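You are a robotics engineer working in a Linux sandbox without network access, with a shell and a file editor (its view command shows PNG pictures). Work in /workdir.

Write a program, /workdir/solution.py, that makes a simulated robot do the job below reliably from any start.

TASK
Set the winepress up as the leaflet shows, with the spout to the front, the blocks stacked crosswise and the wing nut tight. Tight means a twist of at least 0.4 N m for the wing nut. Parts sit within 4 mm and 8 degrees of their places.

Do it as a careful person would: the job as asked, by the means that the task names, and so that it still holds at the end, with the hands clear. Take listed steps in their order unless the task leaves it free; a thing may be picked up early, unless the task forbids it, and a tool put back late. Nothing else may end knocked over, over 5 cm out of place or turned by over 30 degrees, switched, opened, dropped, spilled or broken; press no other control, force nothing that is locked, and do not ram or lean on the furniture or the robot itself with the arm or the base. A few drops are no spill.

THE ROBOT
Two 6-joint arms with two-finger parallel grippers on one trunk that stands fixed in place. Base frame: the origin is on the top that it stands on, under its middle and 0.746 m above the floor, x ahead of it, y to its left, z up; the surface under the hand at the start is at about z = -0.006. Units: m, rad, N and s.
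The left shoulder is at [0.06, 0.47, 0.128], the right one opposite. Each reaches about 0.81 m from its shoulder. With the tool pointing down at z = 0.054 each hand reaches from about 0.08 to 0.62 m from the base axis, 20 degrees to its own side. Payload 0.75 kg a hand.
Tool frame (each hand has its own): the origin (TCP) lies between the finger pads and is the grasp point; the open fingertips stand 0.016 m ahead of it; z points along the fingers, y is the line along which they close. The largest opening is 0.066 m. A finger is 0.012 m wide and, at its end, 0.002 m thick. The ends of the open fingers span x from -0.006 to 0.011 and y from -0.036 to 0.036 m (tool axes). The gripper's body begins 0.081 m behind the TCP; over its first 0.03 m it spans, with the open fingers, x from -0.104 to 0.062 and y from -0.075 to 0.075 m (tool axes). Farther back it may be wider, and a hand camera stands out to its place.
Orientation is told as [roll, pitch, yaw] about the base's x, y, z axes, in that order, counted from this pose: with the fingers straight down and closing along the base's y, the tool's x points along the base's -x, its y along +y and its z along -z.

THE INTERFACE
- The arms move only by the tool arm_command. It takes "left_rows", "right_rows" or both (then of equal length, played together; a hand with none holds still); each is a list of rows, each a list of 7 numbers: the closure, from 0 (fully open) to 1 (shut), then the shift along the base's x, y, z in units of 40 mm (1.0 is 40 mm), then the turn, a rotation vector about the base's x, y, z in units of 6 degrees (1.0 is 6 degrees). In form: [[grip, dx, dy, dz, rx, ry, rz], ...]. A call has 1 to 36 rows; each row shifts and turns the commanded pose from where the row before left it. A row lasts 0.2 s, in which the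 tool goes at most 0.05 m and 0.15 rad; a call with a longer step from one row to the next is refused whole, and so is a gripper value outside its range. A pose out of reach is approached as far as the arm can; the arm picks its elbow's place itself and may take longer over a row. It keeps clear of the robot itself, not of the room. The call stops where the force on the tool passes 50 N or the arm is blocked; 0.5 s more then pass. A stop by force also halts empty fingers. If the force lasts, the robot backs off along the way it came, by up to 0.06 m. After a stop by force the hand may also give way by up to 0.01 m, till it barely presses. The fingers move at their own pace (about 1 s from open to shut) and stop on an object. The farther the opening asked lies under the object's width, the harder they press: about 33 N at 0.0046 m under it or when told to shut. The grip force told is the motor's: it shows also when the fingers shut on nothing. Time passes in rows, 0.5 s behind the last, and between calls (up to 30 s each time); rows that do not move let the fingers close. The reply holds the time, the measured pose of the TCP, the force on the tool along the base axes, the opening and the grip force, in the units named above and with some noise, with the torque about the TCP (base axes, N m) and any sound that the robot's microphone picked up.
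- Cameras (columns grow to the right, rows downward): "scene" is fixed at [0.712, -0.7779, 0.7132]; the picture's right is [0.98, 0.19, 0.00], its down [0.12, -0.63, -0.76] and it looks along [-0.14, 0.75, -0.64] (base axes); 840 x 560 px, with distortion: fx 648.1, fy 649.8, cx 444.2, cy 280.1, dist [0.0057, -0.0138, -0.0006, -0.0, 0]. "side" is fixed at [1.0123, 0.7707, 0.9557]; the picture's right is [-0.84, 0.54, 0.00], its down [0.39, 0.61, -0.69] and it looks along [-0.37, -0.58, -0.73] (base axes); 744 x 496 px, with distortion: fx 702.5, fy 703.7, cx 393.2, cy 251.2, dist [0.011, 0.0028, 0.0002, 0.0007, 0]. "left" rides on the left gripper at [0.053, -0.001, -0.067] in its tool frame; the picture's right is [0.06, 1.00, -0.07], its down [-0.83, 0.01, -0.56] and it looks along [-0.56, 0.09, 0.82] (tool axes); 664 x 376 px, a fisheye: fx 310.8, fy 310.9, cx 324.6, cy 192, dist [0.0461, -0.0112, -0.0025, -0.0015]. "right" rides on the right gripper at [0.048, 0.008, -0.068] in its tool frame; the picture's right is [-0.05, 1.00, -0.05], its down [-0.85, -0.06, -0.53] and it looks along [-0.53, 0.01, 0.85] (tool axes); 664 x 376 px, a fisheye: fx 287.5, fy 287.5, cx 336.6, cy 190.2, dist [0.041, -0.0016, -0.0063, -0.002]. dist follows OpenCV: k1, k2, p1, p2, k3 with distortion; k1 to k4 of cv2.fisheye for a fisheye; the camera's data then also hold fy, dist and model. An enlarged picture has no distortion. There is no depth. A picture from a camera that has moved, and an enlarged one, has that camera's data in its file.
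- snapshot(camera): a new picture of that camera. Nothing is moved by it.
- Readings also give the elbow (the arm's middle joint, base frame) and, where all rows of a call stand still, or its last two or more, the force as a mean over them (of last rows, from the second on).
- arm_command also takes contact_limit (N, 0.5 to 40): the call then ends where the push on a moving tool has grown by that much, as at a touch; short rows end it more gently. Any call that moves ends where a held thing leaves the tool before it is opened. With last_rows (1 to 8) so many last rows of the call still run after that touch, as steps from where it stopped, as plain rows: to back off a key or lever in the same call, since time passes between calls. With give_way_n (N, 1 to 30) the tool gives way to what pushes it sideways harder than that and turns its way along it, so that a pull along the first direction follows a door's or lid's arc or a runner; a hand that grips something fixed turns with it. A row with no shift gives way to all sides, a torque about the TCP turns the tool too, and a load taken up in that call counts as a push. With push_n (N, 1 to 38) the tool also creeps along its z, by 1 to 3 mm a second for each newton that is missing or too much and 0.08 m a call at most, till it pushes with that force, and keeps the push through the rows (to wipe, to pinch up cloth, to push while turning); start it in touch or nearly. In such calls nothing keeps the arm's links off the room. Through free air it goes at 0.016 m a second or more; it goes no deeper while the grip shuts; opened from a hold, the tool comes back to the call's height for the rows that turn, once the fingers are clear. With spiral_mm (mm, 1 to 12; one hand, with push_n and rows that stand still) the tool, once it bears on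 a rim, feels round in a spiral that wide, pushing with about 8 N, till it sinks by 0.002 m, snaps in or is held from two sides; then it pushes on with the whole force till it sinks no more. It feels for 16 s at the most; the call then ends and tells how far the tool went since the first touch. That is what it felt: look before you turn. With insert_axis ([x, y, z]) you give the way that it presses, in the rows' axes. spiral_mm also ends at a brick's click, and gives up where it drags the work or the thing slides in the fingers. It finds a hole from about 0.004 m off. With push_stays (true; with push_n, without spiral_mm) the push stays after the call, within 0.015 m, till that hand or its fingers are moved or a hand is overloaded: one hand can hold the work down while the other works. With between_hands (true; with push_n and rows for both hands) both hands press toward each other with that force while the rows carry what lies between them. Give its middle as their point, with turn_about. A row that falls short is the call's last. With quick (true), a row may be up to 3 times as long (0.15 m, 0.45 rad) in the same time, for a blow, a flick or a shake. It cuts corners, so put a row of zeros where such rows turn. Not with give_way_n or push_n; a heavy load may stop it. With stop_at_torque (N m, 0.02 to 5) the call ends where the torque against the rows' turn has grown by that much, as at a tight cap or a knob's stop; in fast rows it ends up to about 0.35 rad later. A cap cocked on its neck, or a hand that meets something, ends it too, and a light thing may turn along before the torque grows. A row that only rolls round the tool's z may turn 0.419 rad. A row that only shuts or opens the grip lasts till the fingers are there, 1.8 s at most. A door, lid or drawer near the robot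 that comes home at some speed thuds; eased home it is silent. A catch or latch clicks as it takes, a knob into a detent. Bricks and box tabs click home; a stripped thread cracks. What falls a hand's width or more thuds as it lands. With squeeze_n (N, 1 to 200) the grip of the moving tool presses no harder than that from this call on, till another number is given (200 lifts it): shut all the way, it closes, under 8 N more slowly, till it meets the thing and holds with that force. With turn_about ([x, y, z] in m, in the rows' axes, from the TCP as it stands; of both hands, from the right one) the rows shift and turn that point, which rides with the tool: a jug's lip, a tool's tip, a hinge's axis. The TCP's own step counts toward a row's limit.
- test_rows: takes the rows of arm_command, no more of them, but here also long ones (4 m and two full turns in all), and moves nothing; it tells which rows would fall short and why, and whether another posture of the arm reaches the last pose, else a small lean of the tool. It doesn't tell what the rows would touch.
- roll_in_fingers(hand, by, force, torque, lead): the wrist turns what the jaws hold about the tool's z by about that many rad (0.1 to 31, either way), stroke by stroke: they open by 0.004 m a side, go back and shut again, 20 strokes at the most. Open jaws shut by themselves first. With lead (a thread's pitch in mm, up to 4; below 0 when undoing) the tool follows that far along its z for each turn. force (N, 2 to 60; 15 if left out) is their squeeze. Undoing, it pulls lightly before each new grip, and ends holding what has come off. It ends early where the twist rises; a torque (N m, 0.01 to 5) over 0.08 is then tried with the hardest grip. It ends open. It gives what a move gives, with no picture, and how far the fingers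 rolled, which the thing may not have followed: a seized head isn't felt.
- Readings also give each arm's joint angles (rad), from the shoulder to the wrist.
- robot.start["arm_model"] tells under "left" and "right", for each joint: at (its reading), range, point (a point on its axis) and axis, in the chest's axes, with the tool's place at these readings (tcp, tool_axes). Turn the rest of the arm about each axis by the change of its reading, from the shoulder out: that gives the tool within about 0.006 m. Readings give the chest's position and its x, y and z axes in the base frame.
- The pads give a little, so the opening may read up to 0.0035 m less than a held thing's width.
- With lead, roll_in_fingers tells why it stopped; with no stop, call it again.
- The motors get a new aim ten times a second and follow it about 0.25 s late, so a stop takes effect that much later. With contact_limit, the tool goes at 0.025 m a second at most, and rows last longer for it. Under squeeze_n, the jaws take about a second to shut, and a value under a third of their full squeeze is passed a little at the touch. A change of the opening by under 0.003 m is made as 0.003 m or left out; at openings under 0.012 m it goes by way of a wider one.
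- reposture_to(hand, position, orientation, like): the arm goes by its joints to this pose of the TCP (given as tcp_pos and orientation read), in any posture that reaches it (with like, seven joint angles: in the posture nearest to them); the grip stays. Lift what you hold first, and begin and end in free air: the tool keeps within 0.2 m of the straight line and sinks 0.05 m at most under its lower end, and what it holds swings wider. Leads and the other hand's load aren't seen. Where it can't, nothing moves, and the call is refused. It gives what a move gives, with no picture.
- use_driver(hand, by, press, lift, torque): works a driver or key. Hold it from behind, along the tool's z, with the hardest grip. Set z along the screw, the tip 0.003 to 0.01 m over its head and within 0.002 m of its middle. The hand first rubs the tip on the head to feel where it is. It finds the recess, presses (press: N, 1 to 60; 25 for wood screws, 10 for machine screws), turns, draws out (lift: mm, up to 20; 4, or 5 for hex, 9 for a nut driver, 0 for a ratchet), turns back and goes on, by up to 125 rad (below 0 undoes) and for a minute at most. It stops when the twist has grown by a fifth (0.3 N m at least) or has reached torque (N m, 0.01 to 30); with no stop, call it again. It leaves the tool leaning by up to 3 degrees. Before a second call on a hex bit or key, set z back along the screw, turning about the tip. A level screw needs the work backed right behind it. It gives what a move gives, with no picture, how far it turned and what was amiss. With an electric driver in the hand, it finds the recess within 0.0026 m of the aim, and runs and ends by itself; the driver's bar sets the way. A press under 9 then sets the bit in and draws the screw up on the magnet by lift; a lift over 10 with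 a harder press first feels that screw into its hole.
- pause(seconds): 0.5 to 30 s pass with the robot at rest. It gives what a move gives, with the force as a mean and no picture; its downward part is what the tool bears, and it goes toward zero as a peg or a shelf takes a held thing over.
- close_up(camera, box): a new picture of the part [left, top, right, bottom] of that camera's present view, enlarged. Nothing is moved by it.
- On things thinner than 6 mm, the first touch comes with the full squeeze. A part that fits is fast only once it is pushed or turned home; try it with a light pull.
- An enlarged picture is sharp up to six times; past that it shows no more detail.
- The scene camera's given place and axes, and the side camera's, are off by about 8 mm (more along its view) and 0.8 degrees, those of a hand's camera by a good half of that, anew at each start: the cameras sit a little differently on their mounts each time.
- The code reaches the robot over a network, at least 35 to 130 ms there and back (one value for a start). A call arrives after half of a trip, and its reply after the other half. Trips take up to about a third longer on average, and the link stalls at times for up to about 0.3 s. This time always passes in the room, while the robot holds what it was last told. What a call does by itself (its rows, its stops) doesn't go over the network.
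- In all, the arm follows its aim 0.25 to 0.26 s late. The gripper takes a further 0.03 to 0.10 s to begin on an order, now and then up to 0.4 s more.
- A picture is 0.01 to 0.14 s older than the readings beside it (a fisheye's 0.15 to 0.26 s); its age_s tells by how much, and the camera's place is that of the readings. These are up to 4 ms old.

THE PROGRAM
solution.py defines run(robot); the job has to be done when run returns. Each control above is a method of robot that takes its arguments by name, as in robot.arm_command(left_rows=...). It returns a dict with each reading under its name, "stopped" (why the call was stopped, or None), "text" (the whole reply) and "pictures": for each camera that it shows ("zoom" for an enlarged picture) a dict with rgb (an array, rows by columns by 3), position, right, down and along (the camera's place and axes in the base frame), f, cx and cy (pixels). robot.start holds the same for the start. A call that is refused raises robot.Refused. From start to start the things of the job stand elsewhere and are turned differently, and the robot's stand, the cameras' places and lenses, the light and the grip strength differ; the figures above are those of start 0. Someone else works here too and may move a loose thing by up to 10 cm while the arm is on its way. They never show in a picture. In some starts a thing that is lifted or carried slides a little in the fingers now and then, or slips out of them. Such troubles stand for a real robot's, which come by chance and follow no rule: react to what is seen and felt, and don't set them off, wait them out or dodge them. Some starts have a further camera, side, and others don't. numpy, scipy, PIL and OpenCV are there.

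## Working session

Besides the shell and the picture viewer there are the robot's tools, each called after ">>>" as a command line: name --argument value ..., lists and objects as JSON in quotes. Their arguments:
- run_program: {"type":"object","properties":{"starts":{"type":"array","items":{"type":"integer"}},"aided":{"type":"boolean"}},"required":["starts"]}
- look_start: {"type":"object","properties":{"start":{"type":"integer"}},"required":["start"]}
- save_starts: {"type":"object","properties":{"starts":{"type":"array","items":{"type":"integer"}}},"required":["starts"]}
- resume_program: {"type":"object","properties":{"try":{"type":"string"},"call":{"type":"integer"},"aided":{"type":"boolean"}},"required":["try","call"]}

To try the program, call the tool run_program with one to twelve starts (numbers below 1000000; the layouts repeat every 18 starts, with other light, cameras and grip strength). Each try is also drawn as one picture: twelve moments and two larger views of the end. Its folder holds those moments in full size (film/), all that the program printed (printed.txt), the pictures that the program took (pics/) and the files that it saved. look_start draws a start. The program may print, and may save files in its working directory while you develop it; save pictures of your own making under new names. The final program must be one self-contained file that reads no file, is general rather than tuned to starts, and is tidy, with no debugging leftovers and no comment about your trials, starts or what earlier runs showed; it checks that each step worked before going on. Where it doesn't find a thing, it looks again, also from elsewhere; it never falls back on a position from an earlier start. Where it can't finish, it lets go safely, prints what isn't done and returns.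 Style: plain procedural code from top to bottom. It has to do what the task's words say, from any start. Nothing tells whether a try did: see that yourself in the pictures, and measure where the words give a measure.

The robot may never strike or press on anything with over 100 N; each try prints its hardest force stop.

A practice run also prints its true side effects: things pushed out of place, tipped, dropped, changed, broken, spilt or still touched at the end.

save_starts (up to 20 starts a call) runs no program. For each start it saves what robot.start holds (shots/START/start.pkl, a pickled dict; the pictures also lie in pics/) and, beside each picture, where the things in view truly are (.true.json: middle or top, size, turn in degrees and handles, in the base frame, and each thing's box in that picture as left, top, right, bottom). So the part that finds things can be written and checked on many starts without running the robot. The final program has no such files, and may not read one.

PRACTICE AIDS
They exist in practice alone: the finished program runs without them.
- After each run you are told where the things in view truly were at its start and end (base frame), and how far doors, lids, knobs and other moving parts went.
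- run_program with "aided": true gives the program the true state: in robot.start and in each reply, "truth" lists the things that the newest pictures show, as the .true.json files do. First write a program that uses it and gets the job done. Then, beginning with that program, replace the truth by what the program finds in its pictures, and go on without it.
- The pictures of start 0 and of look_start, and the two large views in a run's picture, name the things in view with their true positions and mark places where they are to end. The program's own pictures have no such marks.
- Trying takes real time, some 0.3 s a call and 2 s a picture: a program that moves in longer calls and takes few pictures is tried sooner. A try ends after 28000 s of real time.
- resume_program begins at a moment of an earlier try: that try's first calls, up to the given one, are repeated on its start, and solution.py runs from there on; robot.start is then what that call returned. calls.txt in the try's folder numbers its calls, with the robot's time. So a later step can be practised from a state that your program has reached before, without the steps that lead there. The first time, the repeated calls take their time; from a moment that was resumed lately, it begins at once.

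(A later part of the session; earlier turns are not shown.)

```bash
cd /workdir && sed -n 1,60p src/g_skills.py; sed -n 143,157p src/g_skills.py; sed -n 170,380p src/g_skills.py
```

```text
# ---------------------------------------------------------------- watching

JUMP = np.array([0.007] * 3 + [0.1] * 3)
FAR_JUMP = np.array([0.04] * 3 + [0.2] * 3)
FLAT = np.array([1, 1, 0, 0, 0, 1])
POOR_MATCH = 0.22


def learn(view):
    """Fits the fingers with what they hold and the things that lie about. Gives how well each one matches.

    The stand answers for all that is on it.
    """
    groups, matches = [fingers(hand) + known([held(hand)]) for hand in sorted(HANDS, key=lambda hand: hand != view["camera"])], {}
    groups.insert(int(view["camera"] in HANDS), [name for name in known(THINGS[2:]) if not carrier(name)])
    for group in filter(None, groups):
        matches.update(fit(view, group))
    if matches.keys() & stack():
        matches["stand"] = max(matches.get(name, 0) for name in stack())
    state["matches"].update(matches)
    return matches


def views_of(name, hand, *further, radius=0.12):
    """The whole view of a hand's camera, and enlarged views of a thing from further cameras."""
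    return [picture(hand), *filter(None, [picture(camera, middle_of(name), radius) for camera in further])]


def jumped(name, views, jump):
    """Where a thing is if it has jumped, as from a slip or a push, and matches clearly better there. The stand takes its load along."""
    names, calm, scores = stack() if name == "stand" else [name], saved(), []
    shown = sorted(((visible_edges(view, names)[2].sum(), view) for view in views), key=lambda pair: -pair[0])
    for spread in (0 * jump, jump * (FLAT if name == "stand" else 1)):
        loosen(names, spread, middle_of(name))
        matches = [np.mean(list(fit(view, names).values()) or 0) for _, view in shown]
        scores.append(np.average([*matches, 0], weights=[*(weight for weight, _ in shown), 10]))
        found = {part: state["belief"][part] for part in names}
        state.update(calm)
    return found if scores[1] > max(scores[0] + 0.06, GOOD_MATCH) else {}


def follow(suspects, views, jump=JUMP):
    """Learns from pictures in which these things may have jumped. Gives the best match of each one that should show."""
    before, matches = saved(), [learn(view) for view in views]
    jumps = list(filter(None, [jumped(name, views, jump) for name in suspects]))
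    if jumps:
        state.update(before)
        for found in jumps:
            state["belief"].update(found)
            loosen(list(found), JUMP / 3 * (FLAT if "stand" in found else 1))
        matches = [learn(view) for view in views]
    return {name: max(match.get(name, 0) for match in matches) for name in set().union(*matches)}


def sees(name, hand, *further, jump=JUMP):
    """Whether any of these cameras shows a thing about where it is believed."""
    views = views_of(name, hand, *further, radius=0.1 + 3 * jump[0])
    return follow([name], views, jump * (1 if carrier(name) else FLAT)).get(name, 0) >= GOOD_MATCH




def back_off(hand):
    """Draws the fingers away, as far as the arm's reach allows."""
    poses = nudged(tool(hand), np.array([[1], [0.7], [0.4]]) * difference(backed_off(tool(hand)), tool(hand)))
    glide(hand, poses[np.isfinite(strain(joints_for(hand, poses), spare=0)).argmax()])


def release(hand, name):
    """Takes the strain off the arm, opens the fingers just enough and draws them away."""
    drive(hand, [read_joints(hand)])
    open_to(hand, opening_for(name))
    back_off(hand)




def let_go(hand):
    name = held(hand)
    hand_over(name, None)
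    release(hand, name)
    loosen([name], [0.0015] * 3 + [0.04] * 3)


def carry(hand, pose):
    """Brings the held part to a pose. One that is on the spindle is drawn straight off it first."""
    rise = hover_height(held(hand), inverse(place("stand")) @ place(held(hand)))
    if norm(difference(place(held(hand)), place("stand"))[:2]) < 0.008 and rise > 0:
        glide(hand, raised(tool(hand), rise), 0.006)
    travel(hand, holding(hand, pose))


def put_down(hand, pose):
    name = held(hand)
    carry(hand, raised(pose, 0.02))
    check_hold(hand, "scene")
    settle(hand, holding(hand, raised(pose, 0.006)), 0.003, 0.002)
    glide(hand, holding(hand, raised(pose, -0.001)), 0.003)
    let_go(hand)
    rest_on(name, "board", 0)
    sees(name, hand, "scene")


def hold_out(hand, pose):
    carry(hand, pose)
    settle(hand, holding(hand, pose), 0.004, 0.006)
    check_hold(hand, other(hand))


def on_stand(goal, height=0.0):
    """A goal in the base frame."""
    return raised(place("stand") @ goal, height)


def line_up(hand, goal, height):
    """Brings the held part over its goal, looking and correcting in turn."""
    for _ in range(4):
        settle(hand, holding(hand, on_stand(goal, height)))
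        check_hold(hand, other(hand), "scene")
        check_places(other(hand))
        miss = difference(on_stand(goal, height), place(held(hand)))
        if norm(miss[:2]) < 0.0013 and norm(miss[3:]) < 0.03:
            return


def sinks(hand, goal, height):
    """Lowers the held part to a height over its goal, circling a little if it catches. Tells whether it got there."""
    name, target = held(hand), holding(hand, on_stand(goal, height))
    glide(hand, target, 0.005)
    for radius in (0.002, 0.0035, None):
        if place(name)[2, 3] < on_stand(goal, height)[2, 3] + 0.005:
            check_hold(hand, other(hand))
            return True
        if radius:
            drive(hand, joints_for(hand, frame([*swept((radius, 0), np.linspace(0, 2 * np.pi, 9)), 0 * Z]) @ target))
    return False


def put_on(hand, goal):
    """Sets the held part on the press. One that is over its place already is not lifted any higher."""
    name = held(hand)
    hover, offset = hover_height(name, goal), difference(place(name), on_stand(goal))
    if norm(offset[:2]) < 0.008 and offset[2] < hover - 0.007:
        hover = max(offset[2], 0.024)
    else:
        beside = {"moon": frame(0.012 * X), "block": frame(0.008 * unit(-inverse(goal)[:3, 3] * Y))}.get(kind(name), frame())
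        travel(hand, eased(hand, holding(hand, on_stand(goal @ beside, hover + 0.018))))
    loosen(stack(), 0.0007 * SLID)
    check_hold(hand, other(hand), "scene")
    check_places(other(hand))
    if kind(name) == "moon":
        stages = [(goal @ frame(-0.001 * X), hover), (goal @ frame(-0.0007 * X), 0.01), (goal, 0.002)]
    elif kind(name) == "block":
        stages = [(goal, 0.008), (goal, 0.002)]
    else:
        stages = [(goal, hover)] + [(goal, height) for height in np.linspace(hover - 0.02, 0.003, int(hover / 0.045) + 1)]
    for _ in range(3):
        line_up(hand, *stages[0])
        if all(sinks(hand, *stage) for stage in stages[1:]):
            break
        glide(hand, holding(hand, on_stand(*stages[0])), 0.006)
    else:
        raise Trouble(f"the {kind(name)} does not go down to its place")
    if kind(name) != "nut":
        settle(hand, holding(hand, on_stand(*stages[-1])), 0.0011, 0.003)
    glide(hand, holding(hand, on_stand(goal, -0.001)), 0.003)
    for names in [stack()] + [[below] for below in stack()[1:]]:
        loosen(names, 0.0005 * SLID)
    let_go(hand)
    state["placed"].append(name)


def sits(name, goal, distance, angle):
    """Whether a part is believed to be within this distance and angle of its goal."""
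    centre = frame(skin(name).mean(0))
    miss = difference(place(name) @ centre, on_stand(goal) @ centre)
    leaning = np.arccos(min(place(name)[:3, 2] @ place("stand")[:3, 2], 1))
    return norm(miss[:3]) < distance and (leaning if kind(name) in ("plate", "nut") else norm(miss[3:])) < angle


def sits_well(name, goal):
    """Whether a part has room to spare within its bounds. Less is asked of one that the spindle centres or that was set anew."""
    distance = 0.0019 + 0.0004 * state["placed"].count(name) if name in LOOSE_FITS else 0.0035
    return sits(name, goal, min(distance, 0.0035), 4.5 * DEG)


def vacant(step):
    """The places of a step that are not taken yet."""
    seats = [seat for seated, seat in state["seats"].values() if seated == step]
    return [slot for slot in places(step) if not any(norm(difference(goal, seat)) < 0.015 for goal in slot for seat in seats)]


def move_on(name, goals):
    """Takes a part one leg further toward one of these goals. Gives the hand, and the goal once the part is there."""
    cost, hand, grip, pose, goal = best_plan(name, goals)
    if cost > 4 and name == "nut" and not carrier(name) and from_spindle(name) > 0.07 and points_nut():
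        return hand, None
    if hand is None:
        raise Trouble(f"no grip on the {kind(name)} leads to its place")
    state["tried"].append((hand, pose if held(hand) else place(name), grip))
    if not held(other(hand)):
        stand_by(other(hand), [raised(end @ grip, height) for end in (place(name), pose) for height in (0, 0.1, 0.2)])
    if held(hand) != name:
        pick(name, hand, grip)
        return hand, None
    if goal is not None and norm(goal[:2, 3]) < 0.07:
        put_on(hand, goal)
    elif pose[2, 3] > 0.1:
        hold_out(hand, pose)
    else:
        put_down(hand, pose)
    return hand, goal


def aside(name, centre):
    """Free poses on the board that are well away from this point."""
    poses = free_poses(name, obstacles(name))
    poses = poses[norm(poses[:, :3, 3] - centre) > 0.18]
    if len(poses) == 0:
        raise Trouble(f"there is no free spot for the {kind(name)}")
    return poses


def move_aside(name, centre):
    if all(move_on(name, inverse(place("stand")) @ aside(name, centre))[1] is None for _ in range(6)):
        raise Trouble(f"the {kind(name)} does not get to a free spot")


def unseat(names):
    """These parts have to be set anew, and so has all that lies on them."""
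    lowest = min([SEAT[state["seats"][name][0]] for name in names], default=np.inf)
    state["seats"] = {part: seat for part, seat in state["seats"].items() if part not in names and SEAT[seat[0]] <= lowest}


def review(name, hand, step, goal):
    """Looks how a part has come to sit, and whether those beside and under it have stayed in their places."""
    near = [part for part, (seated, _) in state["seats"].items() if list(SEAT).index(step) - list(SEAT).index(seated) < 2]
    views = views_of(name, hand, other(hand), "scene")
    matches = follow([name, *near], views)
    for part in sorted({name, *near, *stack()[2:]} & {"pan", "basket"}):
        check_turn(part, views)
    if matches.get(name, 0) >= GOOD_MATCH and sits_well(name, goal):
        state["seats"][name], state["tried"] = (step, goal), []
    gone = [part for part in near if part in BLOCKS and matches.get(part, 1) < POOR_MATCH]
    unseat(gone + [part for part, (seated, seat) in state["seats"].items()
                   if not (sits_well(part, seat) if seated == step else sits(part, seat, 0.0035 if part in near else 0.004, 7 * DEG))])
    if gone:
        forget(gone)


def misplaced():
    """Looks at the whole press. Gives the parts that are not within the bounds asked."""
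    views = views_of("stand", *HANDS, "scene", radius=0.2)
    for name in state["seats"]:
        loosen([name], 0.001 * SLID)
    follow([name for name in stack() if name in ("stand", *LOOSE_FITS)], views, JUMP * FLAT)
    if "basket" in stack():
        check_turn("basket", views)
    return [name for name, (_, seat) in state["seats"].items() if name != "nut" and not sits(name, seat, 0.004, 8 * DEG)]


def advance(step):
    """Does the next leg of a step. What is in a hand or lies loose on the press comes first, then what lies nearest to it."""
    what, names = "block" if step in ("lower", "upper") else step, [name for name in known(PARTS) if name not in stack()]
    begun = [name for name in names if carrier(name) or from_spindle(name) < 0.07]
    begun.sort(key=lambda name: (not carrier(name), -middle_of(name)[2]))
    name = next(iter(begun + sorted((name for name in names if kind(name) == what), key=from_spindle)), None)
    if name is None:
        raise Trouble(f"no {what} is to be found")
    goals = [goal for slot in vacant(step) for goal in slot if kind(name) == what and not overlaps(name, on_stand(goal), begun, 0.02)]
    if not goals:
        return move_aside(name, place("stand")[:3, 3])
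    hand, goal = move_on(name, goals)
    if goal is not None:
        review(name, hand, step, goal)


def fill(step):
    """Goes on until the places of this step, and of all before it, are taken."""
    for _ in range(30):
        if vacant(step):
            advance(next(earlier for earlier in SEAT if vacant(earlier)))
```

```bash
cd /workdir && sed -n 76,200p src/h_nut.py
```

```text
FINGERTIP = np.array([0.003, 0, 0.011])
PITCH = 0.0017 / (2 * np.pi)
FORK, OVER_WINGS, PLAY = 0.06, 0.06, 27 * DEG
SEATED, TIGHT = 0.2, 0.4


def cranking(stance, angles, height=0.0):
    """Tool poses that put the shut fingertips on the circle of the nut's wings, at these azimuths.

    A stance is the azimuth that the fingers point to, their tilt, and how much more they tilt on the far side.
    """
    azimuth, tilt, more = stance
    tips = place("nut")[:3, 3] + swept((0.035 * scale(), 0.026 * scale() + height), angles)
    return frame(tips) @ pointing(azimuth, tilt + more * np.cos(angles - azimuth)) @ frame(-FINGERTIP)


def points_nut():
    """Pushes the lying nut round until a wing points at the nearer shoulder. Tells whether there was a need and a way."""
    hand = min(HANDS, key=lambda hand: norm(place("nut")[:3, 3] - SHOULDER[hand]))
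    far, tree, ways = bearing(hand, place("nut")[:3, 3]), obstacles("nut"), []
    off = wrapped(heading(place("nut")) - far, np.pi)
    for turning in (off, off - np.sign(off) * np.pi):
        angles = far + np.pi + np.sign(turning) * np.linspace(abs(turning) + 42 * DEG, 17 * DEG, int(abs(turning) / (8 * DEG)) + 5)
        for tilt, more in np.array([(25, 0), (33, 0), (41, 0), (48, 0), (46, 6), (50, 6), (53, 6), (56, 7), (59, 7)]) * DEG:
            joints = joints_for(hand, cranking((far, tilt, more), angles))
            if np.isfinite(strain(joints, 0.5)).all():
                cost = (strain(joints, 0.5) + 3 * crowding(hand, joints, 0, tree)).max() + (tilt + more) / (40 * DEG)
                ways += [(cost + abs(turning), (far, tilt, more), angles)] if cost < 6 else []
    if abs(off) < 25 * DEG or not ways:
        return False
    _, stance, angles = min(ways, key=lambda way: way[0])
    stand_by(other(hand), cranking(stance, angles))
    open_to(hand, FULL_OPENING)
    travel(hand, backed_off(cranking(stance, angles)[0]))
    find_again("nut", hand)
    open_to(hand, 0)
    glide(hand, cranking(stance, angles, 0.028)[0])
    settle(hand, cranking(stance, angles)[0], 0.004, 0.003)
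    drive(hand, joints_for(hand, cranking(stance, np.r_[angles[1:], angles[-2:-6:-1]])))
    back_off(hand)
    state["belief"]["nut"] = best_turned("nut", place("nut"), views_of("nut", hand, "scene"))
    loosen(["nut"], [0.005, 0.005, 0, 0, 0, 0.2])
    find_again("nut", hand)
    return True


def over_nut(hand, roll, swing=0.0, back=0.0):
    """The tool astride the nut's hub, as upright as its reach allows.

    It is rolled clockwise about its own axis, swung clockwise about the spindle and drawn back by so much.
    """
    centre, tilts = place("nut")[:3, 3] + 0.025 * scale() * Z, np.arange(60) * DEG
    poses = frame(centre) @ pointing(bearing(hand, centre) - swing, tilts) @ frame(-back * Z)
    return poses[(strain(joints_for(hand, poses), 0.6) + 100 * tilts).argmin()] @ about(Z, roll) @ frame(-0.002 * X)


def sees_nut(hand, *further):
    """Whether the nut has turned with the fingers. It also learns whether the press has."""
    loosen(["nut"], [0.0002, 0.0002, 0.0002, 0.004, 0.004, 0.1])
    loosen(stack(), [0.001, 0.001, 0, 0.002, 0.002, 0.03])
    return follow(["stand"], views_of("stand", hand, *further, radius=0.2)).get("nut", 0) >= GOOD_MATCH


def wind(hand, seated):
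    """Turns the nut through one stroke, with the open fingers against both wings. Gives the torques felt.

    A free nut is spun by the wrist until it seats. For a seated one the whole hand swings round the spindle, so that
    the fingers do not climb the wings. That ends at twice the torque asked or where the whole press turns.
    """
    swing = -25 * DEG * seated
    first = (bearing(hand, place("nut")[:3, 3]) - swing - heading(place("nut")) - 25 * DEG) % np.pi - 120 * DEG
    if seated:
        step, limit, stroke = 5 * DEG, 2 * TIGHT, [(first + PLAY, angle) for angle in np.linspace(swing, -swing, 11)]
    else:
        step, limit, stroke = 14 * DEG, SEATED, [(angle, 0) for angle in np.arange(first + PLAY, 150 * DEG, 14 * DEG)]
    drive(hand, route(hand, [read_joints(hand), joints_for(hand, over_nut(hand, first, swing, OVER_WINGS))], 0.03))
    settle(hand, over_nut(hand, first, swing, 0.04), 0.003, 0.005)
    settle(hand, over_nut(hand, first, swing), 0.0015)
    before, torques = place("stand"), []
    for (roll, swing), pose in zip(stroke, [over_nut(hand, *angles) for angles in stroke]):
        glide(hand, pose, 0.05)
        state["belief"]["nut"] = nudged(place("nut"), -step * bool(torques) * np.array([0, 0, PITCH, 0, 0, 1]))
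        torques.append((motor_torques(hand) - torque_bounds(hand, read_joints(hand))[1])[5])
        astray = norm(difference(tool(hand), over_nut(hand, roll, swing))[:3]) > 0.009 or seated and not sees_nut(hand, "scene")
        if astray or torques[-1] > limit or abs(difference(place("stand"), before)[5]) > 7 * DEG:
            break
    glide(hand, over_nut(hand, roll - PLAY, swing))
    glide(hand, over_nut(hand, roll - PLAY, swing, OVER_WINGS))
    if not sees_nut(hand, other(hand), "scene"):
        raise Trouble("the nut has not turned with the fingers")
    return torques


def tighten():
    """Winds the nut down to the plate and on. Gives the torque that it took there, as felt in at least two steps."""
    hand, torques = min(HANDS, key=lambda hand: reach_to(hand, 0)), [0.0, 0.0]
    stand_by(other(hand), [over_nut(hand, 0)])
    open_to(hand, FORK)
    travel(hand, over_nut(hand, 0, 0, OVER_WINGS))
    find_again("stand", hand)
    check_turn("nut", views_of("nut", hand, other(hand), "scene"))
    before = place("stand")
    for _ in range(24):
        torques += wind(hand, torques[-1] > SEATED)
        if sorted(torques)[-2] > 1.3 * TIGHT or abs(difference(place("stand"), before)[5]) > 18 * DEG:
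            break
    if difference(place("nut"), place("plate"))[2] > 0.023 * scale() + 0.003:
        raise Trouble("the nut has not come down to the plate")
    return sorted(torques)[-2]
```

```bash
cd /workdir && cat runs/041_start72/pics/931_zoom.json; echo; cat > tmp/t40.py <<'E'
import json,glob,sys,numpy as np
d=sys.argv[1]; fixed={}
for c in('scene','side'):
    for f in glob.glob(f'runs/{d}/pics/*_{c}.json')[:1]: fixed[c]=json.load(open(f))['position']
out={}
for f in sorted(glob.glob(f'runs/{d}/pics/*_zoom.json')):
    j=json.load(open(f)); out.setdefault(tuple(np.round(j['position'],3)),[]).append(f.split('/')[-1][:-10])
for k,v in out.items():
    if len(v)>3: print(k,' '.join(v))
E
python3 tmp/t40.py 041_start72
```

```text
{"position": [0.9147, 0.6796, 1.0667], "right": [-0.8681, 0.4964, 0.0], "down": [0.4052, 0.7085, -0.5777], "along": [-0.2868, -0.5015, -0.8162], "f": 1833.4, "cx": 315.6, "cy": 399.1, "age_s": 0.042}
(np.float64(0.915), np.float64(0.68), np.float64(1.067)) 011 012 013 039 042 046 053 062 078 085 107 125 128 147 153 175 195 201 215 233 238 252 270 277 287 326 334 345 353 362 363 364 367 385 393 397 408 424 432 446 464 470 484 504 510 521 530 553 575 597 604 607 611 614 617 620 623 626 629 632 635 640 662 685 710 734 757 780 804 827 853 860 863 866 869 872 875 878 881 884 887 890 896 902 905 908 911 914 917 920 925 931
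(np.float64(0.257), np.float64(0.238), np.float64(0.328)) 060 077 084 089 092 095 099 106
(np.float64(0.257), np.float64(-0.216), np.float64(0.335)) 124 127 146 152 156 160 163 166 174
(np.float64(0.257), np.float64(0.24), np.float64(0.338)) 200 204 208 214 232 237 241 244 251
(np.float64(0.256), np.float64(-0.218), np.float64(0.337)) 269 276 280 286 307
(np.float64(0.252), np.float64(0.242), np.float64(0.339)) 325 333 338 344
(np.float64(0.256), np.float64(-0.22), np.float64(0.327)) 384 392 396 400 407 423 431 436 445 463 469 473 476 483
(np.float64(0.253), np.float64(0.242), np.float64(0.339)) 503 509 513 520
(np.float64(0.254), np.float64(-0.219), np.float64(0.335)) 596 639 661 684 709 733 756 779 803 826 852 895 924 930
```

```bash
cd /workdir && cat > dev/same.py <<'E'
# same.py RUN x y z half cols pic...: pictures of one fixed camera warped to one view
import json,sys,numpy as np,cv2
d=sys.argv[1]; p=np.array(list(map(float,sys.argv[2:5]))); half=float(sys.argv[5]); cols=int(sys.argv[6]); W=1560//cols; ims=[]
for n in sys.argv[7:]:
    j=json.load(open(f'runs/{d}/pics/{n}_zoom.json')); im=cv2.imread(f'runs/{d}/pics/{n}_zoom.png')
    R=np.array([j['right'],j['down'],j['along']]); K=np.array([[j['f'],0,j['cx']],[0,j['f'],j['cy']],[0,0,1]])
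    a=p-j['position']; dist=np.linalg.norm(a); a/=dist; r=np.cross(a,[0,0,1]); r/=np.linalg.norm(r); R2=np.array([r,np.cross(a,r),a]); f=W/2*dist/half
    K2=np.array([[f,0,W/2],[0,f,W/2],[0,0,1]]); o=cv2.warpPerspective(im,K2@R2@R.T@np.linalg.inv(K),(W,W),flags=cv2.INTER_CUBIC)
    for k in range(1,8):
        for m in range(1,8): cv2.circle(o,(W*k//8,W*m//8),1,(0,255,0),-1)
    cv2.putText(o,n,(4,18),0,.6,(0,255,255),2); ims.append(o)
while len(ims)%cols: ims.append(0*ims[0])
cv2.imwrite('tmp/a.png',np.vstack([np.hstack(ims[i:i+cols]) for i in range(0,len(ims),cols)]))
E
python3 dev/same.py 041_start72 .46 .021 .14 .075 4 287 345 408 446 484 521 575 597 640 853 896 931
```

```text
(no output)
```

View /workdir/tmp/a.png

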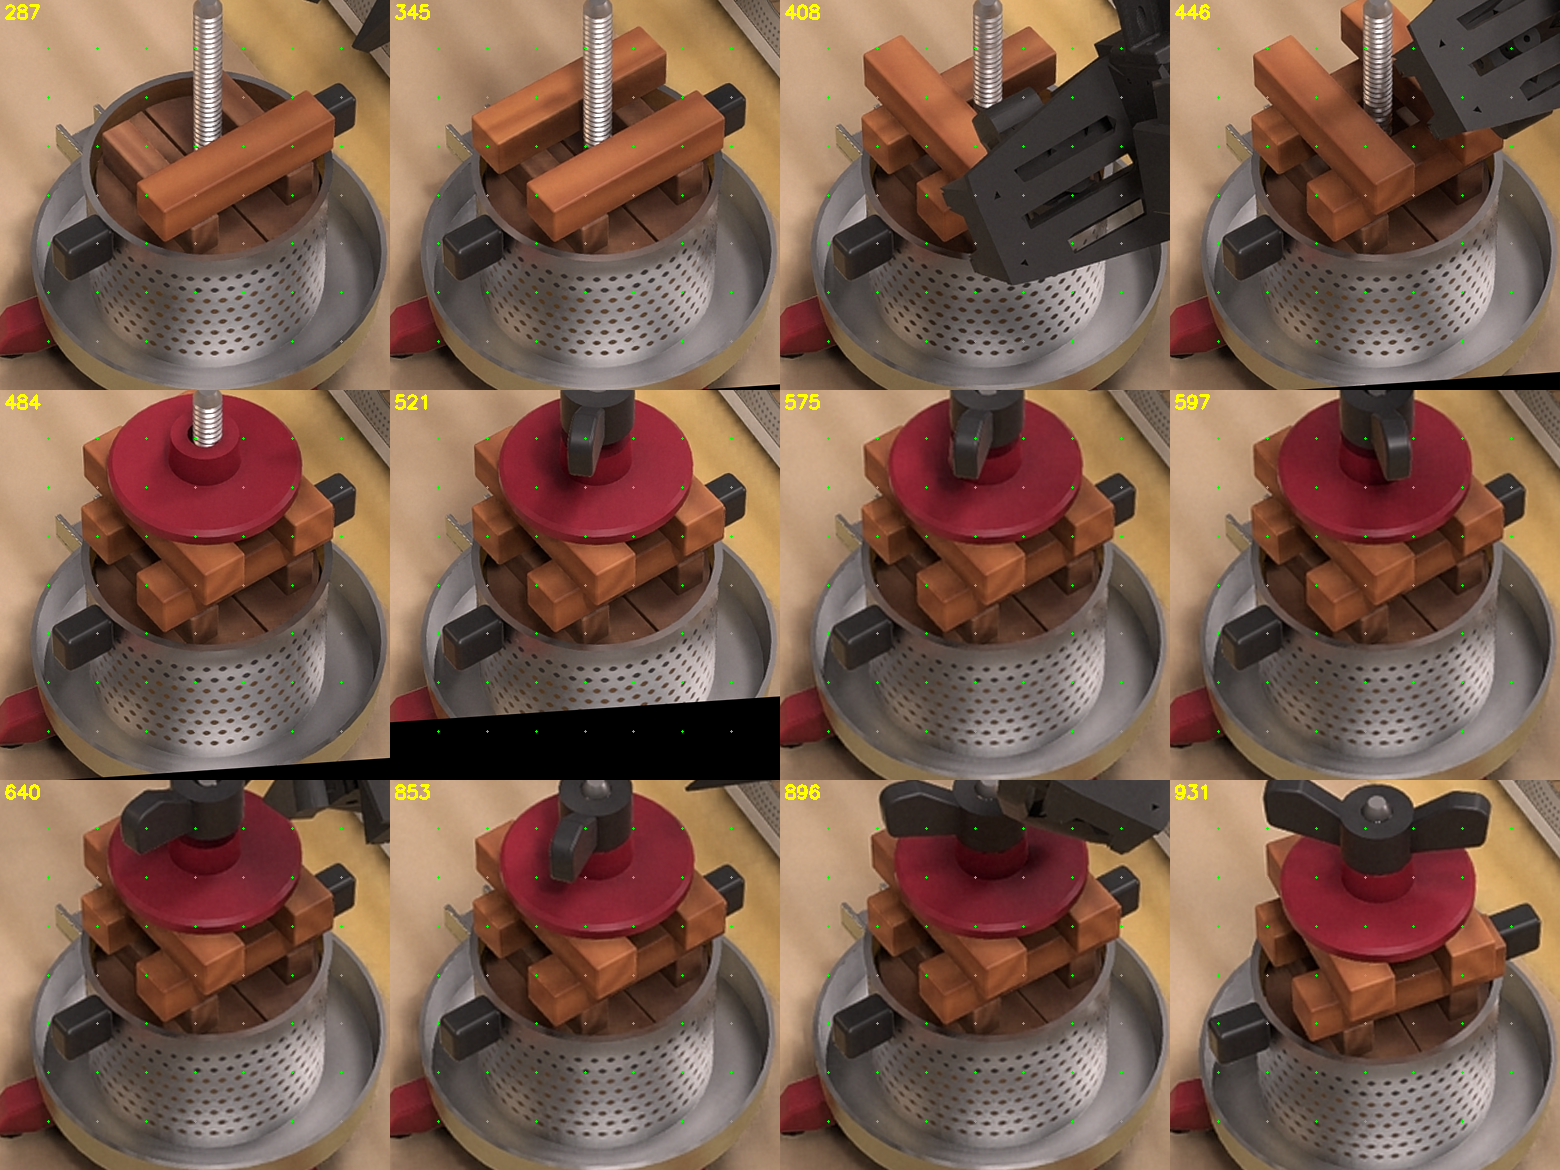

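```bash
cd /workdir && python3 dev/same.py 041_start72 .46 .021 .125 .12 4 884 887 890 896 902 905 908 911 914 917 920 925; cp tmp/a.png tmp/b.png; python3 tmp/t40.py 041_start73 | head -1
```

```text
(np.float64(0.987), np.float64(-0.421), np.float64(0.948)) 011 012 013 039 043 050 058 098 105 127 143 152 175 218 220 224 238 277 284 297 313 322 328 341 359 367 378 396 404 414 430 437 448 453 462 463 464 468 486 491 501 518 526 540 555 558 569 570 571 574 590 597 607 617 641 664 689 712 735 758 780 806 828 850 874 900 919 928 931 934 937 940 943 946 949 952 955 958 964 970
```

View /workdir/tmp/b.png

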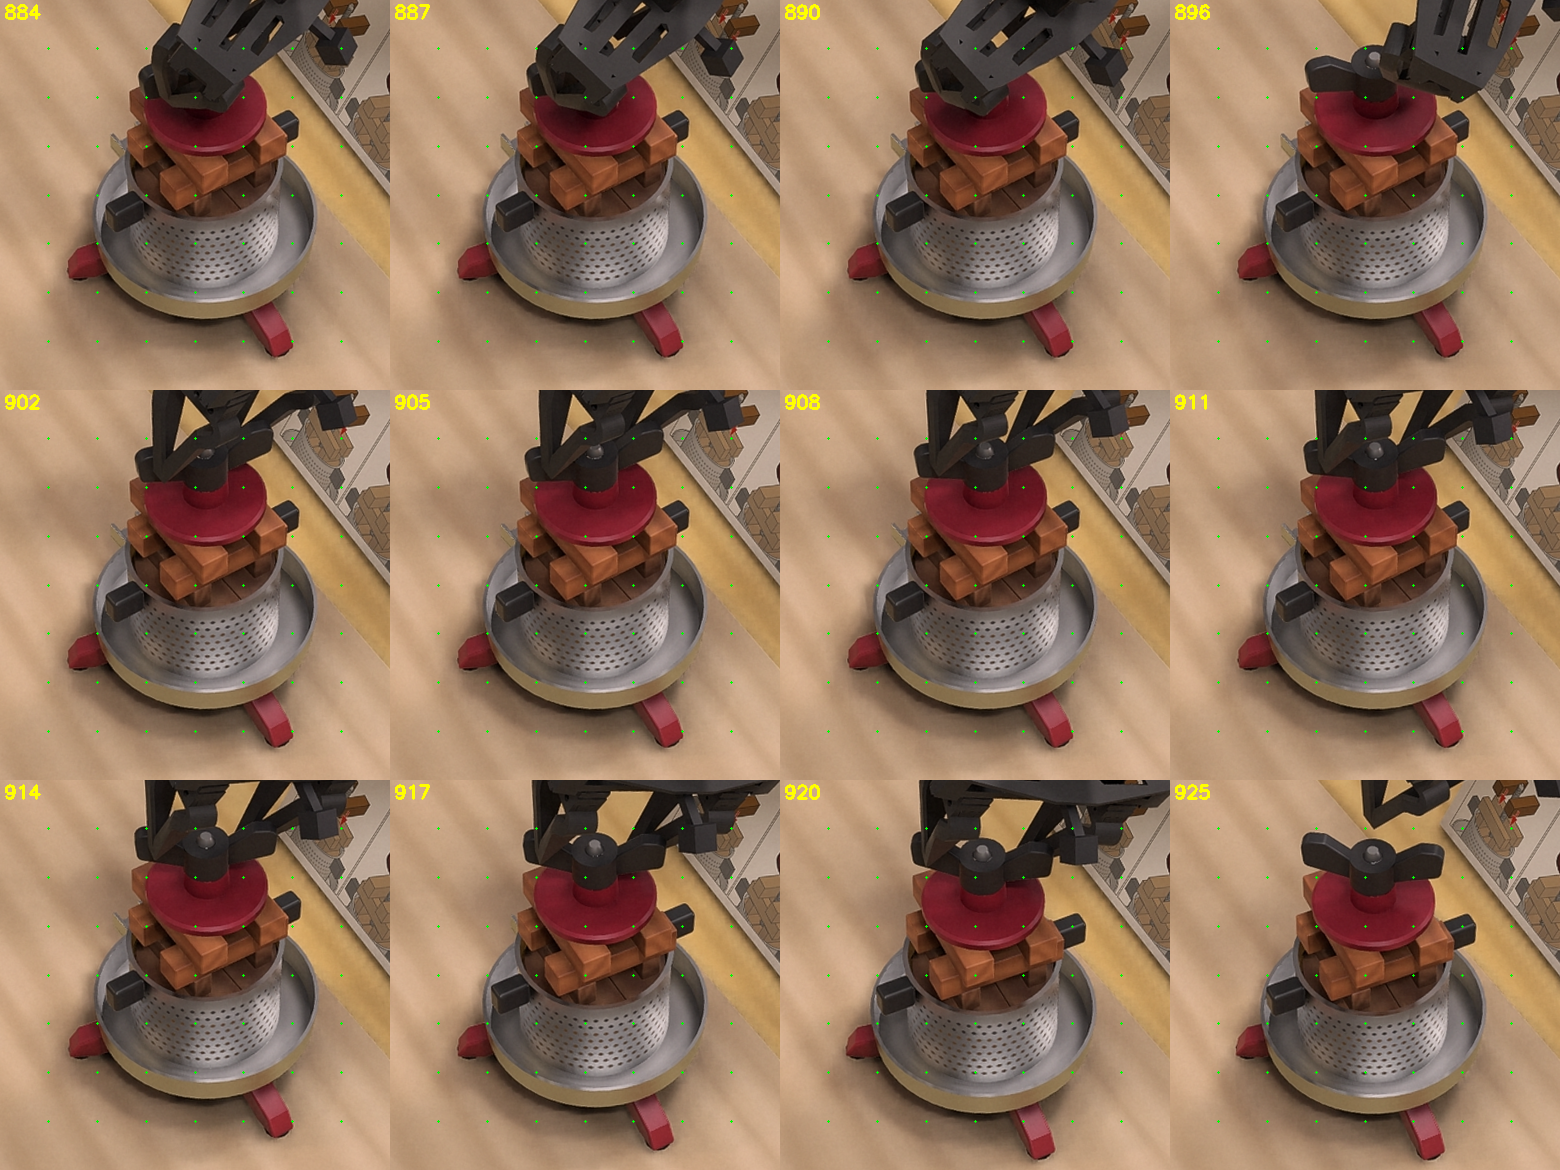

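```bash
cd /workdir && cat > dev/peek.py <<'E'
import pickle
def run(robot):
    T=[]
    for c in ("scene","left","right"):
        for t in robot.snapshot(camera=c)["truth"]:
            if not any(t["name"]==u["name"] and sum(abs(a-b) for a,b in zip(t["centre"],u["centre"]))<.004 for u in T): T.append(t)
    pickle.dump({"truth":T},open("p0000.pkl","wb")); open("log.txt","w").write("0")
E
cp dev/peek.py solution.py; sed -n '555,570p' runs/041_start72/calls.txt | tr '\n' ';'
```

```text
555 1023.4 s arm_command;556 1025.5 s arm_command;557 1026.9 s arm_command;558 1028.9 s arm_command;559 1029.0 s snapshot;560 1029.2 s close_up;561 1032.0 s arm_command;562 1032.2 s snapshot;563 1032.3 s close_up;564 1035.1 s arm_command;565 1035.2 s snapshot;566 1035.4 s close_up;567 1038.3 s arm_command;568 1038.4 s snapshot;569 1038.6 s close_up;570 1041.5 s arm_command;
```

>>> resume_program --try "041_start72" --call 790 --aided true

```text
start 72: the program ran to its end; ended at 1435 s after 3 calls; force stops 0; side effects: cider nut is still touched; picture: runs/042_start72/film.png
truly, at the start (base frame, m): winepress stand middle [0.538, -0.009, 0.104], turned 5.0 degrees; juice pan middle [0.444, -0.222, 0.018], turned 35.0 degrees; pulp basket middle [0.449, 0.2, 0.04], turned -92.0 degrees; half moon board middle [0.401, -0.367, 0.019], turned 171.0 degrees; half moon board middle [0.49, -0.36, 0.019], turned 34.0 degrees; press block middle [0.582, 0.139, 0.014], turned 179.0 degrees; press block middle [0.57, 0.207, 0.014], turned -11.0 degrees; press block middle [0.596, 0.25, 0.014], turned -4.0 degrees; press block middle [0.591, 0.343, 0.014], turned 160.0 degrees; pressure plate middle [0.563, 0.425, 0.012], turned 142.0 degrees; wing nut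 middle [0.608, -0.147, 0.021], turned -43.0 degrees; yellow t-shirt middle [0.455, 0.736, 0.026], its own corners (two of the hem, then the upper outer ends) [[0.535, 0.738, -0.005], [0.462, 0.732, -0.005], [0.409, 0.836, -0.005], [0.508, 0.658, -0.005]], the middle of its top edge [0.372, 0.761, -0.001], 21% lying open; winepress leaflet middle [0.221, 0.088, 0.126], turned 84.0 degrees; winepress work board middle [0.508, -0.005, -0.001], turned 88.0 degrees
truly, at the end (base frame, m): winepress stand middle [0.454, 0.03, 0.104], turned 1.0 degrees; juice pan middle [0.454, 0.0, 0.049], turned 1.0 degrees; pulp basket middle [0.454, 0.011, 0.075], turned -179.0 degrees; half moon board middle [0.476, 0.013, 0.107], turned 1.0 degrees; half moon board middle [0.432, 0.013, 0.107], turned -179.0 degrees; press block middle [0.455, 0.035, 0.13], turned -179.0 degrees; press block middle [0.453, -0.005, 0.13], turned -179.0 degrees; press block middle [0.475, 0.015, 0.148], turned -89.0 degrees; press block middle [0.433, 0.014, 0.148], turned 91.0 degrees; pressure plate middle [0.454, 0.013, 0.168], turned 82.0 degrees; wing nut middle [0.454, 0.012, 0.195], turned 139.0 degrees; winepress work board middle [0.507, -0.004, -0.001], turned 88.0 degrees; winepress leaflet middle [0.221, 0.088, 0.126], turned 84.0 degrees
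```

```bash
cd /workdir && cp tmp/final_v1.py solution.py; export OMP_NUM_THREADS=1 OPENBLAS_NUM_THREADS=1; python3 dev/judge.py 042; cat > dev/rel.py <<'E'
# rel.py PKL...: true poses in the stand's axes
import sys,pickle
exec(open('/workdir/dev/judge.py').read().split("if __name__")[0])
for f in sys.argv[1:]:
    T,s=true_poses(pickle.load(open(f,'rb'))['truth']); S=inverse(T['stand'][0]); print(f,s)
    for k,(p,t) in T.items():
        if k not in('board','leaflet','stand'): print(' ',k,np.round((S@p)[:3,3]*1e3,1),round(heading(S@p)/DEG,1),t)
E
python3 dev/rel.py runs/042_start72/p0000.pkl; cat dev/errs.py | head -40
```

```text
042_start72 OK  pa 0.6 ba 1.4 mo 1.2 mo 1.3 lo 2.5 lo 3.5 up 2.4 up 2.3 pl 0.8 nu 0.4 gap 0.6 0s
runs/042_start72/p0000.pkl 0.9277389277389279
  pan [-0.5 -0.2 31.5] -0.0 0
  basket [-0.3 -1.3 35.7] 180.0 0
  moon 1 [-1.   0.3 88.6] -0.0 0
  moon 2 [ 0.4  1.1 88.6] 180.0 0
  block 1 [  1.1  22.7 116.2] 180.0 0
  block 2 [ -1.6 -17.3 116.2] 180.0 0
  block 3 [ 20.7   2.4 134.2] -90.0 0
  block 4 [-21.3   2.1 134.2] 90.0 0
  plate [ -0.3   0.7 152.8] 81.0 0
  nut [ -0.3  -0.3 174.7] 138.0 0
# errs.py RUNPREFIX..: errors of the blocks (along, outward) true at review / true at end / believed at end
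exec(open('/workdir/dev/off.py').read())
np.set_printoptions(precision=1); A=[]
def err(p,g):
    d=(p-g)[:3,3]*1e3; out=unit(g[:3,3]*[1,1,0]); return np.array([d@np.cross(Z,out),d@out,d[2]])
def true_err(files,g,s):
    E=[]
    for f in files:
        t=pickle.load(open(f,'rb'))['truth'] or []
        if not any(x['name']=='winepress stand' for x in t): continue
        T=true_poses(t,s)[0]; S=inverse(T['stand'][0]); c=[err(S@p,g) for k,(p,_) in T.items() if kind(k)=='block']; c=[e for e in c if norm(e)<9]
        E+=c
    return np.mean(E,0)
for d in sorted(sum([glob.glob(f'/workdir/runs/{a}*') for a in sys.argv[1:]],[])):
    run=d.split('/')[-1]; restore(run,'end'); F=sorted(glob.glob(d+'/p[0-9]*.pkl')); L=open(d+'/log.txt').read().split('\n'); o=[]
    ct=[int(l.split()[0][1:]) for l in L if 'STEP tighten' in l][0]
    for n in stack():
        if n in BLOCKS:
            g=state['seats'][n][1]; c=[int(l.split()[0][1:]) for l in L if 'SITS True '+n in l][-1]
            e=[true_err([f for f in F if a<=int(f[-8:-4])<=b],g,scale()) for a,b in ((c-2,c),(ct-3,ct),(int(F[-5][-8:-4]),9999))]+[err(inverse(place('stand'))@place(n),g)]
            A.append(e); o.append('/'.join('%.1f'%norm(x[:2]) for x in e))
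    print(run[-2:],*o)
A=np.array(A); print('mean',*A.mean(0)); print('sd',*A.std(0)); print('true-belief',(A[:,2]-A[:,3]).std(0))
```

```bash
cd /workdir; cat dev/hooks.py; python3 build.py dev/tools.py dev/hooks.py
```

```text
import pickle,time,traceback,os
LOGF=open('log.txt','w'); COUNT=[0]; CALLS=[0]; TRUTH=[None]; T0=time.time()
np.set_printoptions(precision=1,suppress=True,linewidth=220)
def log(*a): print(f"c{CALLS[0]} t{state['reply']['time']:.0f}",*a,file=LOGF,flush=True)
def mm(d): return np.r_[d[:3]*1e3,d[3:]/DEG]
def dump(name,**more):
    s={k:v for k,v in state.items() if k not in('robot','lenses','reply','views')}; s['reply']={k:v for k,v in state['reply'].items() if k not in('pictures','truth')}
    pickle.dump(dict(state=s,truth=TRUTH[0],**more),open(name+'.pkl','wb'))
ROWS=open('rows.pkl','wb')
class Spy:
    def __init__(s,r): s.r=r; s.start=r.start; s.Refused=r.Refused; TRUTH[0]=r.start.get('truth')
    def __getattr__(s,n):
        def call(**kw):
            r=getattr(s.r,n)(**kw); CALLS[0]+=1
            if n in('snapshot','close_up'): TRUTH[0]=r.get('truth')
            for k in r:
                if 'sound' in k or 'heard' in k: log('SOUND',r[k])
            if n=='arm_command': pickle.dump((CALLS[0],kw,{k:v for k,v in r.items() if k not in('pictures','truth','text')},{h:held(h) for h in HANDS}),ROWS); ROWS.flush()
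            if r['stopped']: log('STOPPED',r['stopped'])
            return r
        return call
def wrap(name,after=None,before=None):
    f=globals()[name]
    def g(*a,**k):
        if before: before(*a,**k)
        r=f(*a,**k)
        if after: after(r,*a,**k)
        return r
    globals()[name]=g
def _pic(v,*a,**k):
    if v: n=f"p{CALLS[0]:04d}"; cv2.imwrite(n+'.png',v['rgb'][...,::-1]); dump(n,view={k:x for k,x in v.items() if k not in('rgb','reply','across','down','directions')})
wrap('picture',_pic)
def versus(name):
    if not TRUTH[0] or not any(t['name']=='winepress stand' for t in TRUTH[0]): return ''
    T=true_poses(TRUTH[0],S0[0])[0]; c=[k for k in T if kind(k)==kind(name)]
    if not c: return ''
    rel=inverse(place('stand'))@place(name); back=inverse(T['stand'][0]); mid=np.array([v[1] for v in TRUE.values() if v[0]==kind(name)][0])*S0[0]/1e3
    k=min(c,key=lambda k:norm(apply(back@T[k][0],mid)-apply(rel,mid))); t=back@T[k][0]
    return f"| {name} true {apply(t,mid)*1e3-t[:3,:3]@mid*1e3} y{heading(t)/DEG:.0f} t{T[k][1]} err {(apply(rel,mid)-apply(t,mid))*1e3} y{wrapped(heading(rel)-heading(t),np.pi)/DEG:.0f} t{np.arccos(min(rel[2,2],1))/DEG:.0f}"
FOCUS=['stand']; S0=[1]
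wrap('learn',lambda m,v,*a:log('  look',v['camera'],' '.join(f"{k.replace('finger','f').replace(' ','')[:6]}:{x*100:.0f}" for k,x in m.items()),versus(FOCUS[0]) if len(known(['stand',FOCUS[0]]))==2 else ''))
wrap('glide',lambda r,h,p,*a:log('  glide',h,mm(difference(tool(h),p))))
wrap('travel',lambda r,h,p:log('  travel',h,mm(difference(tool(h),p))))
wrap('open_to',lambda r,h,o:o==0 and log('  shut',h,reading(h,'finger_gap')))
def _pick(n,h,g): FOCUS[0]=n; log('PICK',n,h,'at',place(n)[:3,3]*1e3,'grip',apply(g,PAD)*1e3,'tilt %.0f'%(np.arccos(-g[2,2])/DEG),'wall %.0f'%(time.time()-T0))
wrap('pick',before=_pick)
wrap('jumped',lambda r,n,*a:r and log('JUMP',n,mm(difference(r[n],state['belief'][n]))))
wrap('best_turned',lambda r,n,p,v,*a:n in state['belief'] and log('TURN',n,mm(difference(r,p))[5].round()))
wrap('best_plan',lambda r,n,*a:log('PLAN %.1f'%r[0],r[1],n,'goal' if r[4] is not None else r[3] is not None and r[3][:3,3]*1e3))
wrap('weigh',lambda r,h:log(' mass %.3f'%state['mass'][kind(held(h))]))
for _n in ('hold_out','put_on','put_down','let_go','line_up'): wrap(_n,before=lambda *a,_n=_n:log(' '+_n))
wrap('sinks',lambda r,h,g,z:log(' sinks',r,'%.1f'%(z*1e3)))
wrap('sits_well',lambda r,n,g:log('SITS',r,n,mm(difference(place(n),on_stand(g))),versus(n)))
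wrap('fill',before=lambda s:(log('STEP',s),dump('step_'+s,call=CALLS[0])))
_run=run
def run(robot):
    pickle.dump({k:v for k,v in robot.start.items()},open('start.pkl','wb'))
    if robot.start.get('truth') and any(t['name']=='winepress stand' for t in robot.start['truth']): S0[0]=true_poses(robot.start['truth'])[1]
    try: _run(Spy(robot))
    except Exception as e: log('FAILED',traceback.format_exc()); print('FAILED',repr(e))
    log('END wall %.0f'%(time.time()-T0)); dump('end',call=CALLS[0])
def tyaw(n): return [(t['centre'][2],t['yaw'],t['tilt']) for t in TRUTH[0] or [] if t['name']==n]
for _n in ('tighten',): wrap(_n,before=lambda *a,_n=_n:(log('STEP',_n),dump('step_'+_n,call=CALLS[0])))
DRV=open('drives.pkl','wb')
def _drv(r,h,path): pickle.dump(dict(c=CALLS[0],h=h,path=np.array(path),q=read_joints(h),aim=state['aim'][h],tau=motor_torques(h),held=held(h),w=weight(h),by=[f.name for f in traceback.extract_stack()]),DRV); DRV.flush()
wrap('drive',_drv)
def stack_truth():
    if not TRUTH[0] or not any(t['name']=='winepress stand' for t in TRUTH[0]): return ''
    T=true_poses(TRUTH[0],S0[0])[0]; S=inverse(T['stand'][0])
    return ' '.join(f"{k[:2]}({(S@p)[0,3]*1e3:.0f},{(S@p)[1,3]*1e3:.0f} y{heading(S@p)/DEG:.0f})" for k,(p,t) in sorted(T.items(),key=lambda a:(round((S@a[1][0])[2,3],2),(S@a[1][0])[:2,3].sum())) if k not in('stand','board') and norm((S@p)[:2,3])<.06)

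def print(*a,file=None,flush=False,_p=print):
    _p(*a,file=file,flush=flush)
    if file is None: log('PRINT',*a)
SEEN=[]
def _things(r,*a):
    if not SEEN or not known(['stand']): return log('SURVEY',known(),'wall %.0f'%(time.time()-T0))
    u=[]
    for t in SEEN[::-1]:
        if sum(t['name']==w['name'] for w in u)<{'press block':4,'half moon board':2}.get(t['name'],1) and not any(norm(np.subtract(t['centre'],w['centre']))<.004 for w in u): u.append(t)
    T,s=true_poses(u); S0[0]=s; o=[]; st=place('stand')[:3,3]-T['stand'][0][:3,3]
    for k in known():
        mid=skin(k).mean(0); ms=[m for m in T if kind(m)==kind(k)]
        if ms:
            m=min(ms,key=lambda m:norm(middle_of(k)-apply(T[m][0],mid))); d=(middle_of(k)-apply(T[m][0],mid)-st)*1e3
            y=wrapped(heading(place(k))-heading(T[m][0]),({'board':180,'leaflet':360}.get(k) or SEARCHES[kind(k)][0])*DEG)/DEG
            if norm(d)>6 or abs(y)>4: o.append(f'{k} {d.round()} y{y:.0f}')
    log('SURVEY missing',[k for k in THINGS if not known([k])],'s %.3f/%.3f'%(scale(),s),(st*1e3).round(),'front %.0f'%(wrapped(heading(place('stand'))-heading(T['stand'][0]))/DEG),*o,'wall %.0f'%(time.time()-T0))
wrap('picture',lambda v,*a:SEEN.extend(TRUTH[0] or []))
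for _n in ('survey','find_front','slide_between_arms'): wrap(_n,_things)
wrap('recover',before=lambda:(log('RECOVER'),dump('recover%d'%CALLS[0],call=CALLS[0])))
_loosen=loosen
def _st(): return [(t['centre'][:2],t['yaw'],t['tilt']) for t in TRUTH[0] or [] if t['name']=='winepress stand']
NT=[0]
def _nt(t): a=t[NT[0] if NT[0]<len(t) else 0:]; NT[0]=len(t); return a
wrap('wind',lambda r,h,s:log('WIND',h,' '.join('%.0f'%(x*100) for x in r),int(s),'gap %.1f'%((difference(place('nut'),place('plate'))[2]-.023*scale())*1e3),'yaw %.0f'%(heading(place('nut'))/DEG),tyaw('wing nut'),_st(),stack_truth()))
SB=[0]
wrap('slide_stand',lambda r,s:log('SLID',s*1e3,'went',mm(difference(place('stand'),SB[0])).round(),'reach',[round(float(reach_to(h,0)),3) for h in HANDS],_st()),before=lambda s:SB.__setitem__(0,place('stand')))
wrap('misplaced',lambda r:log('MISPLACED',r,stack_truth()))
```

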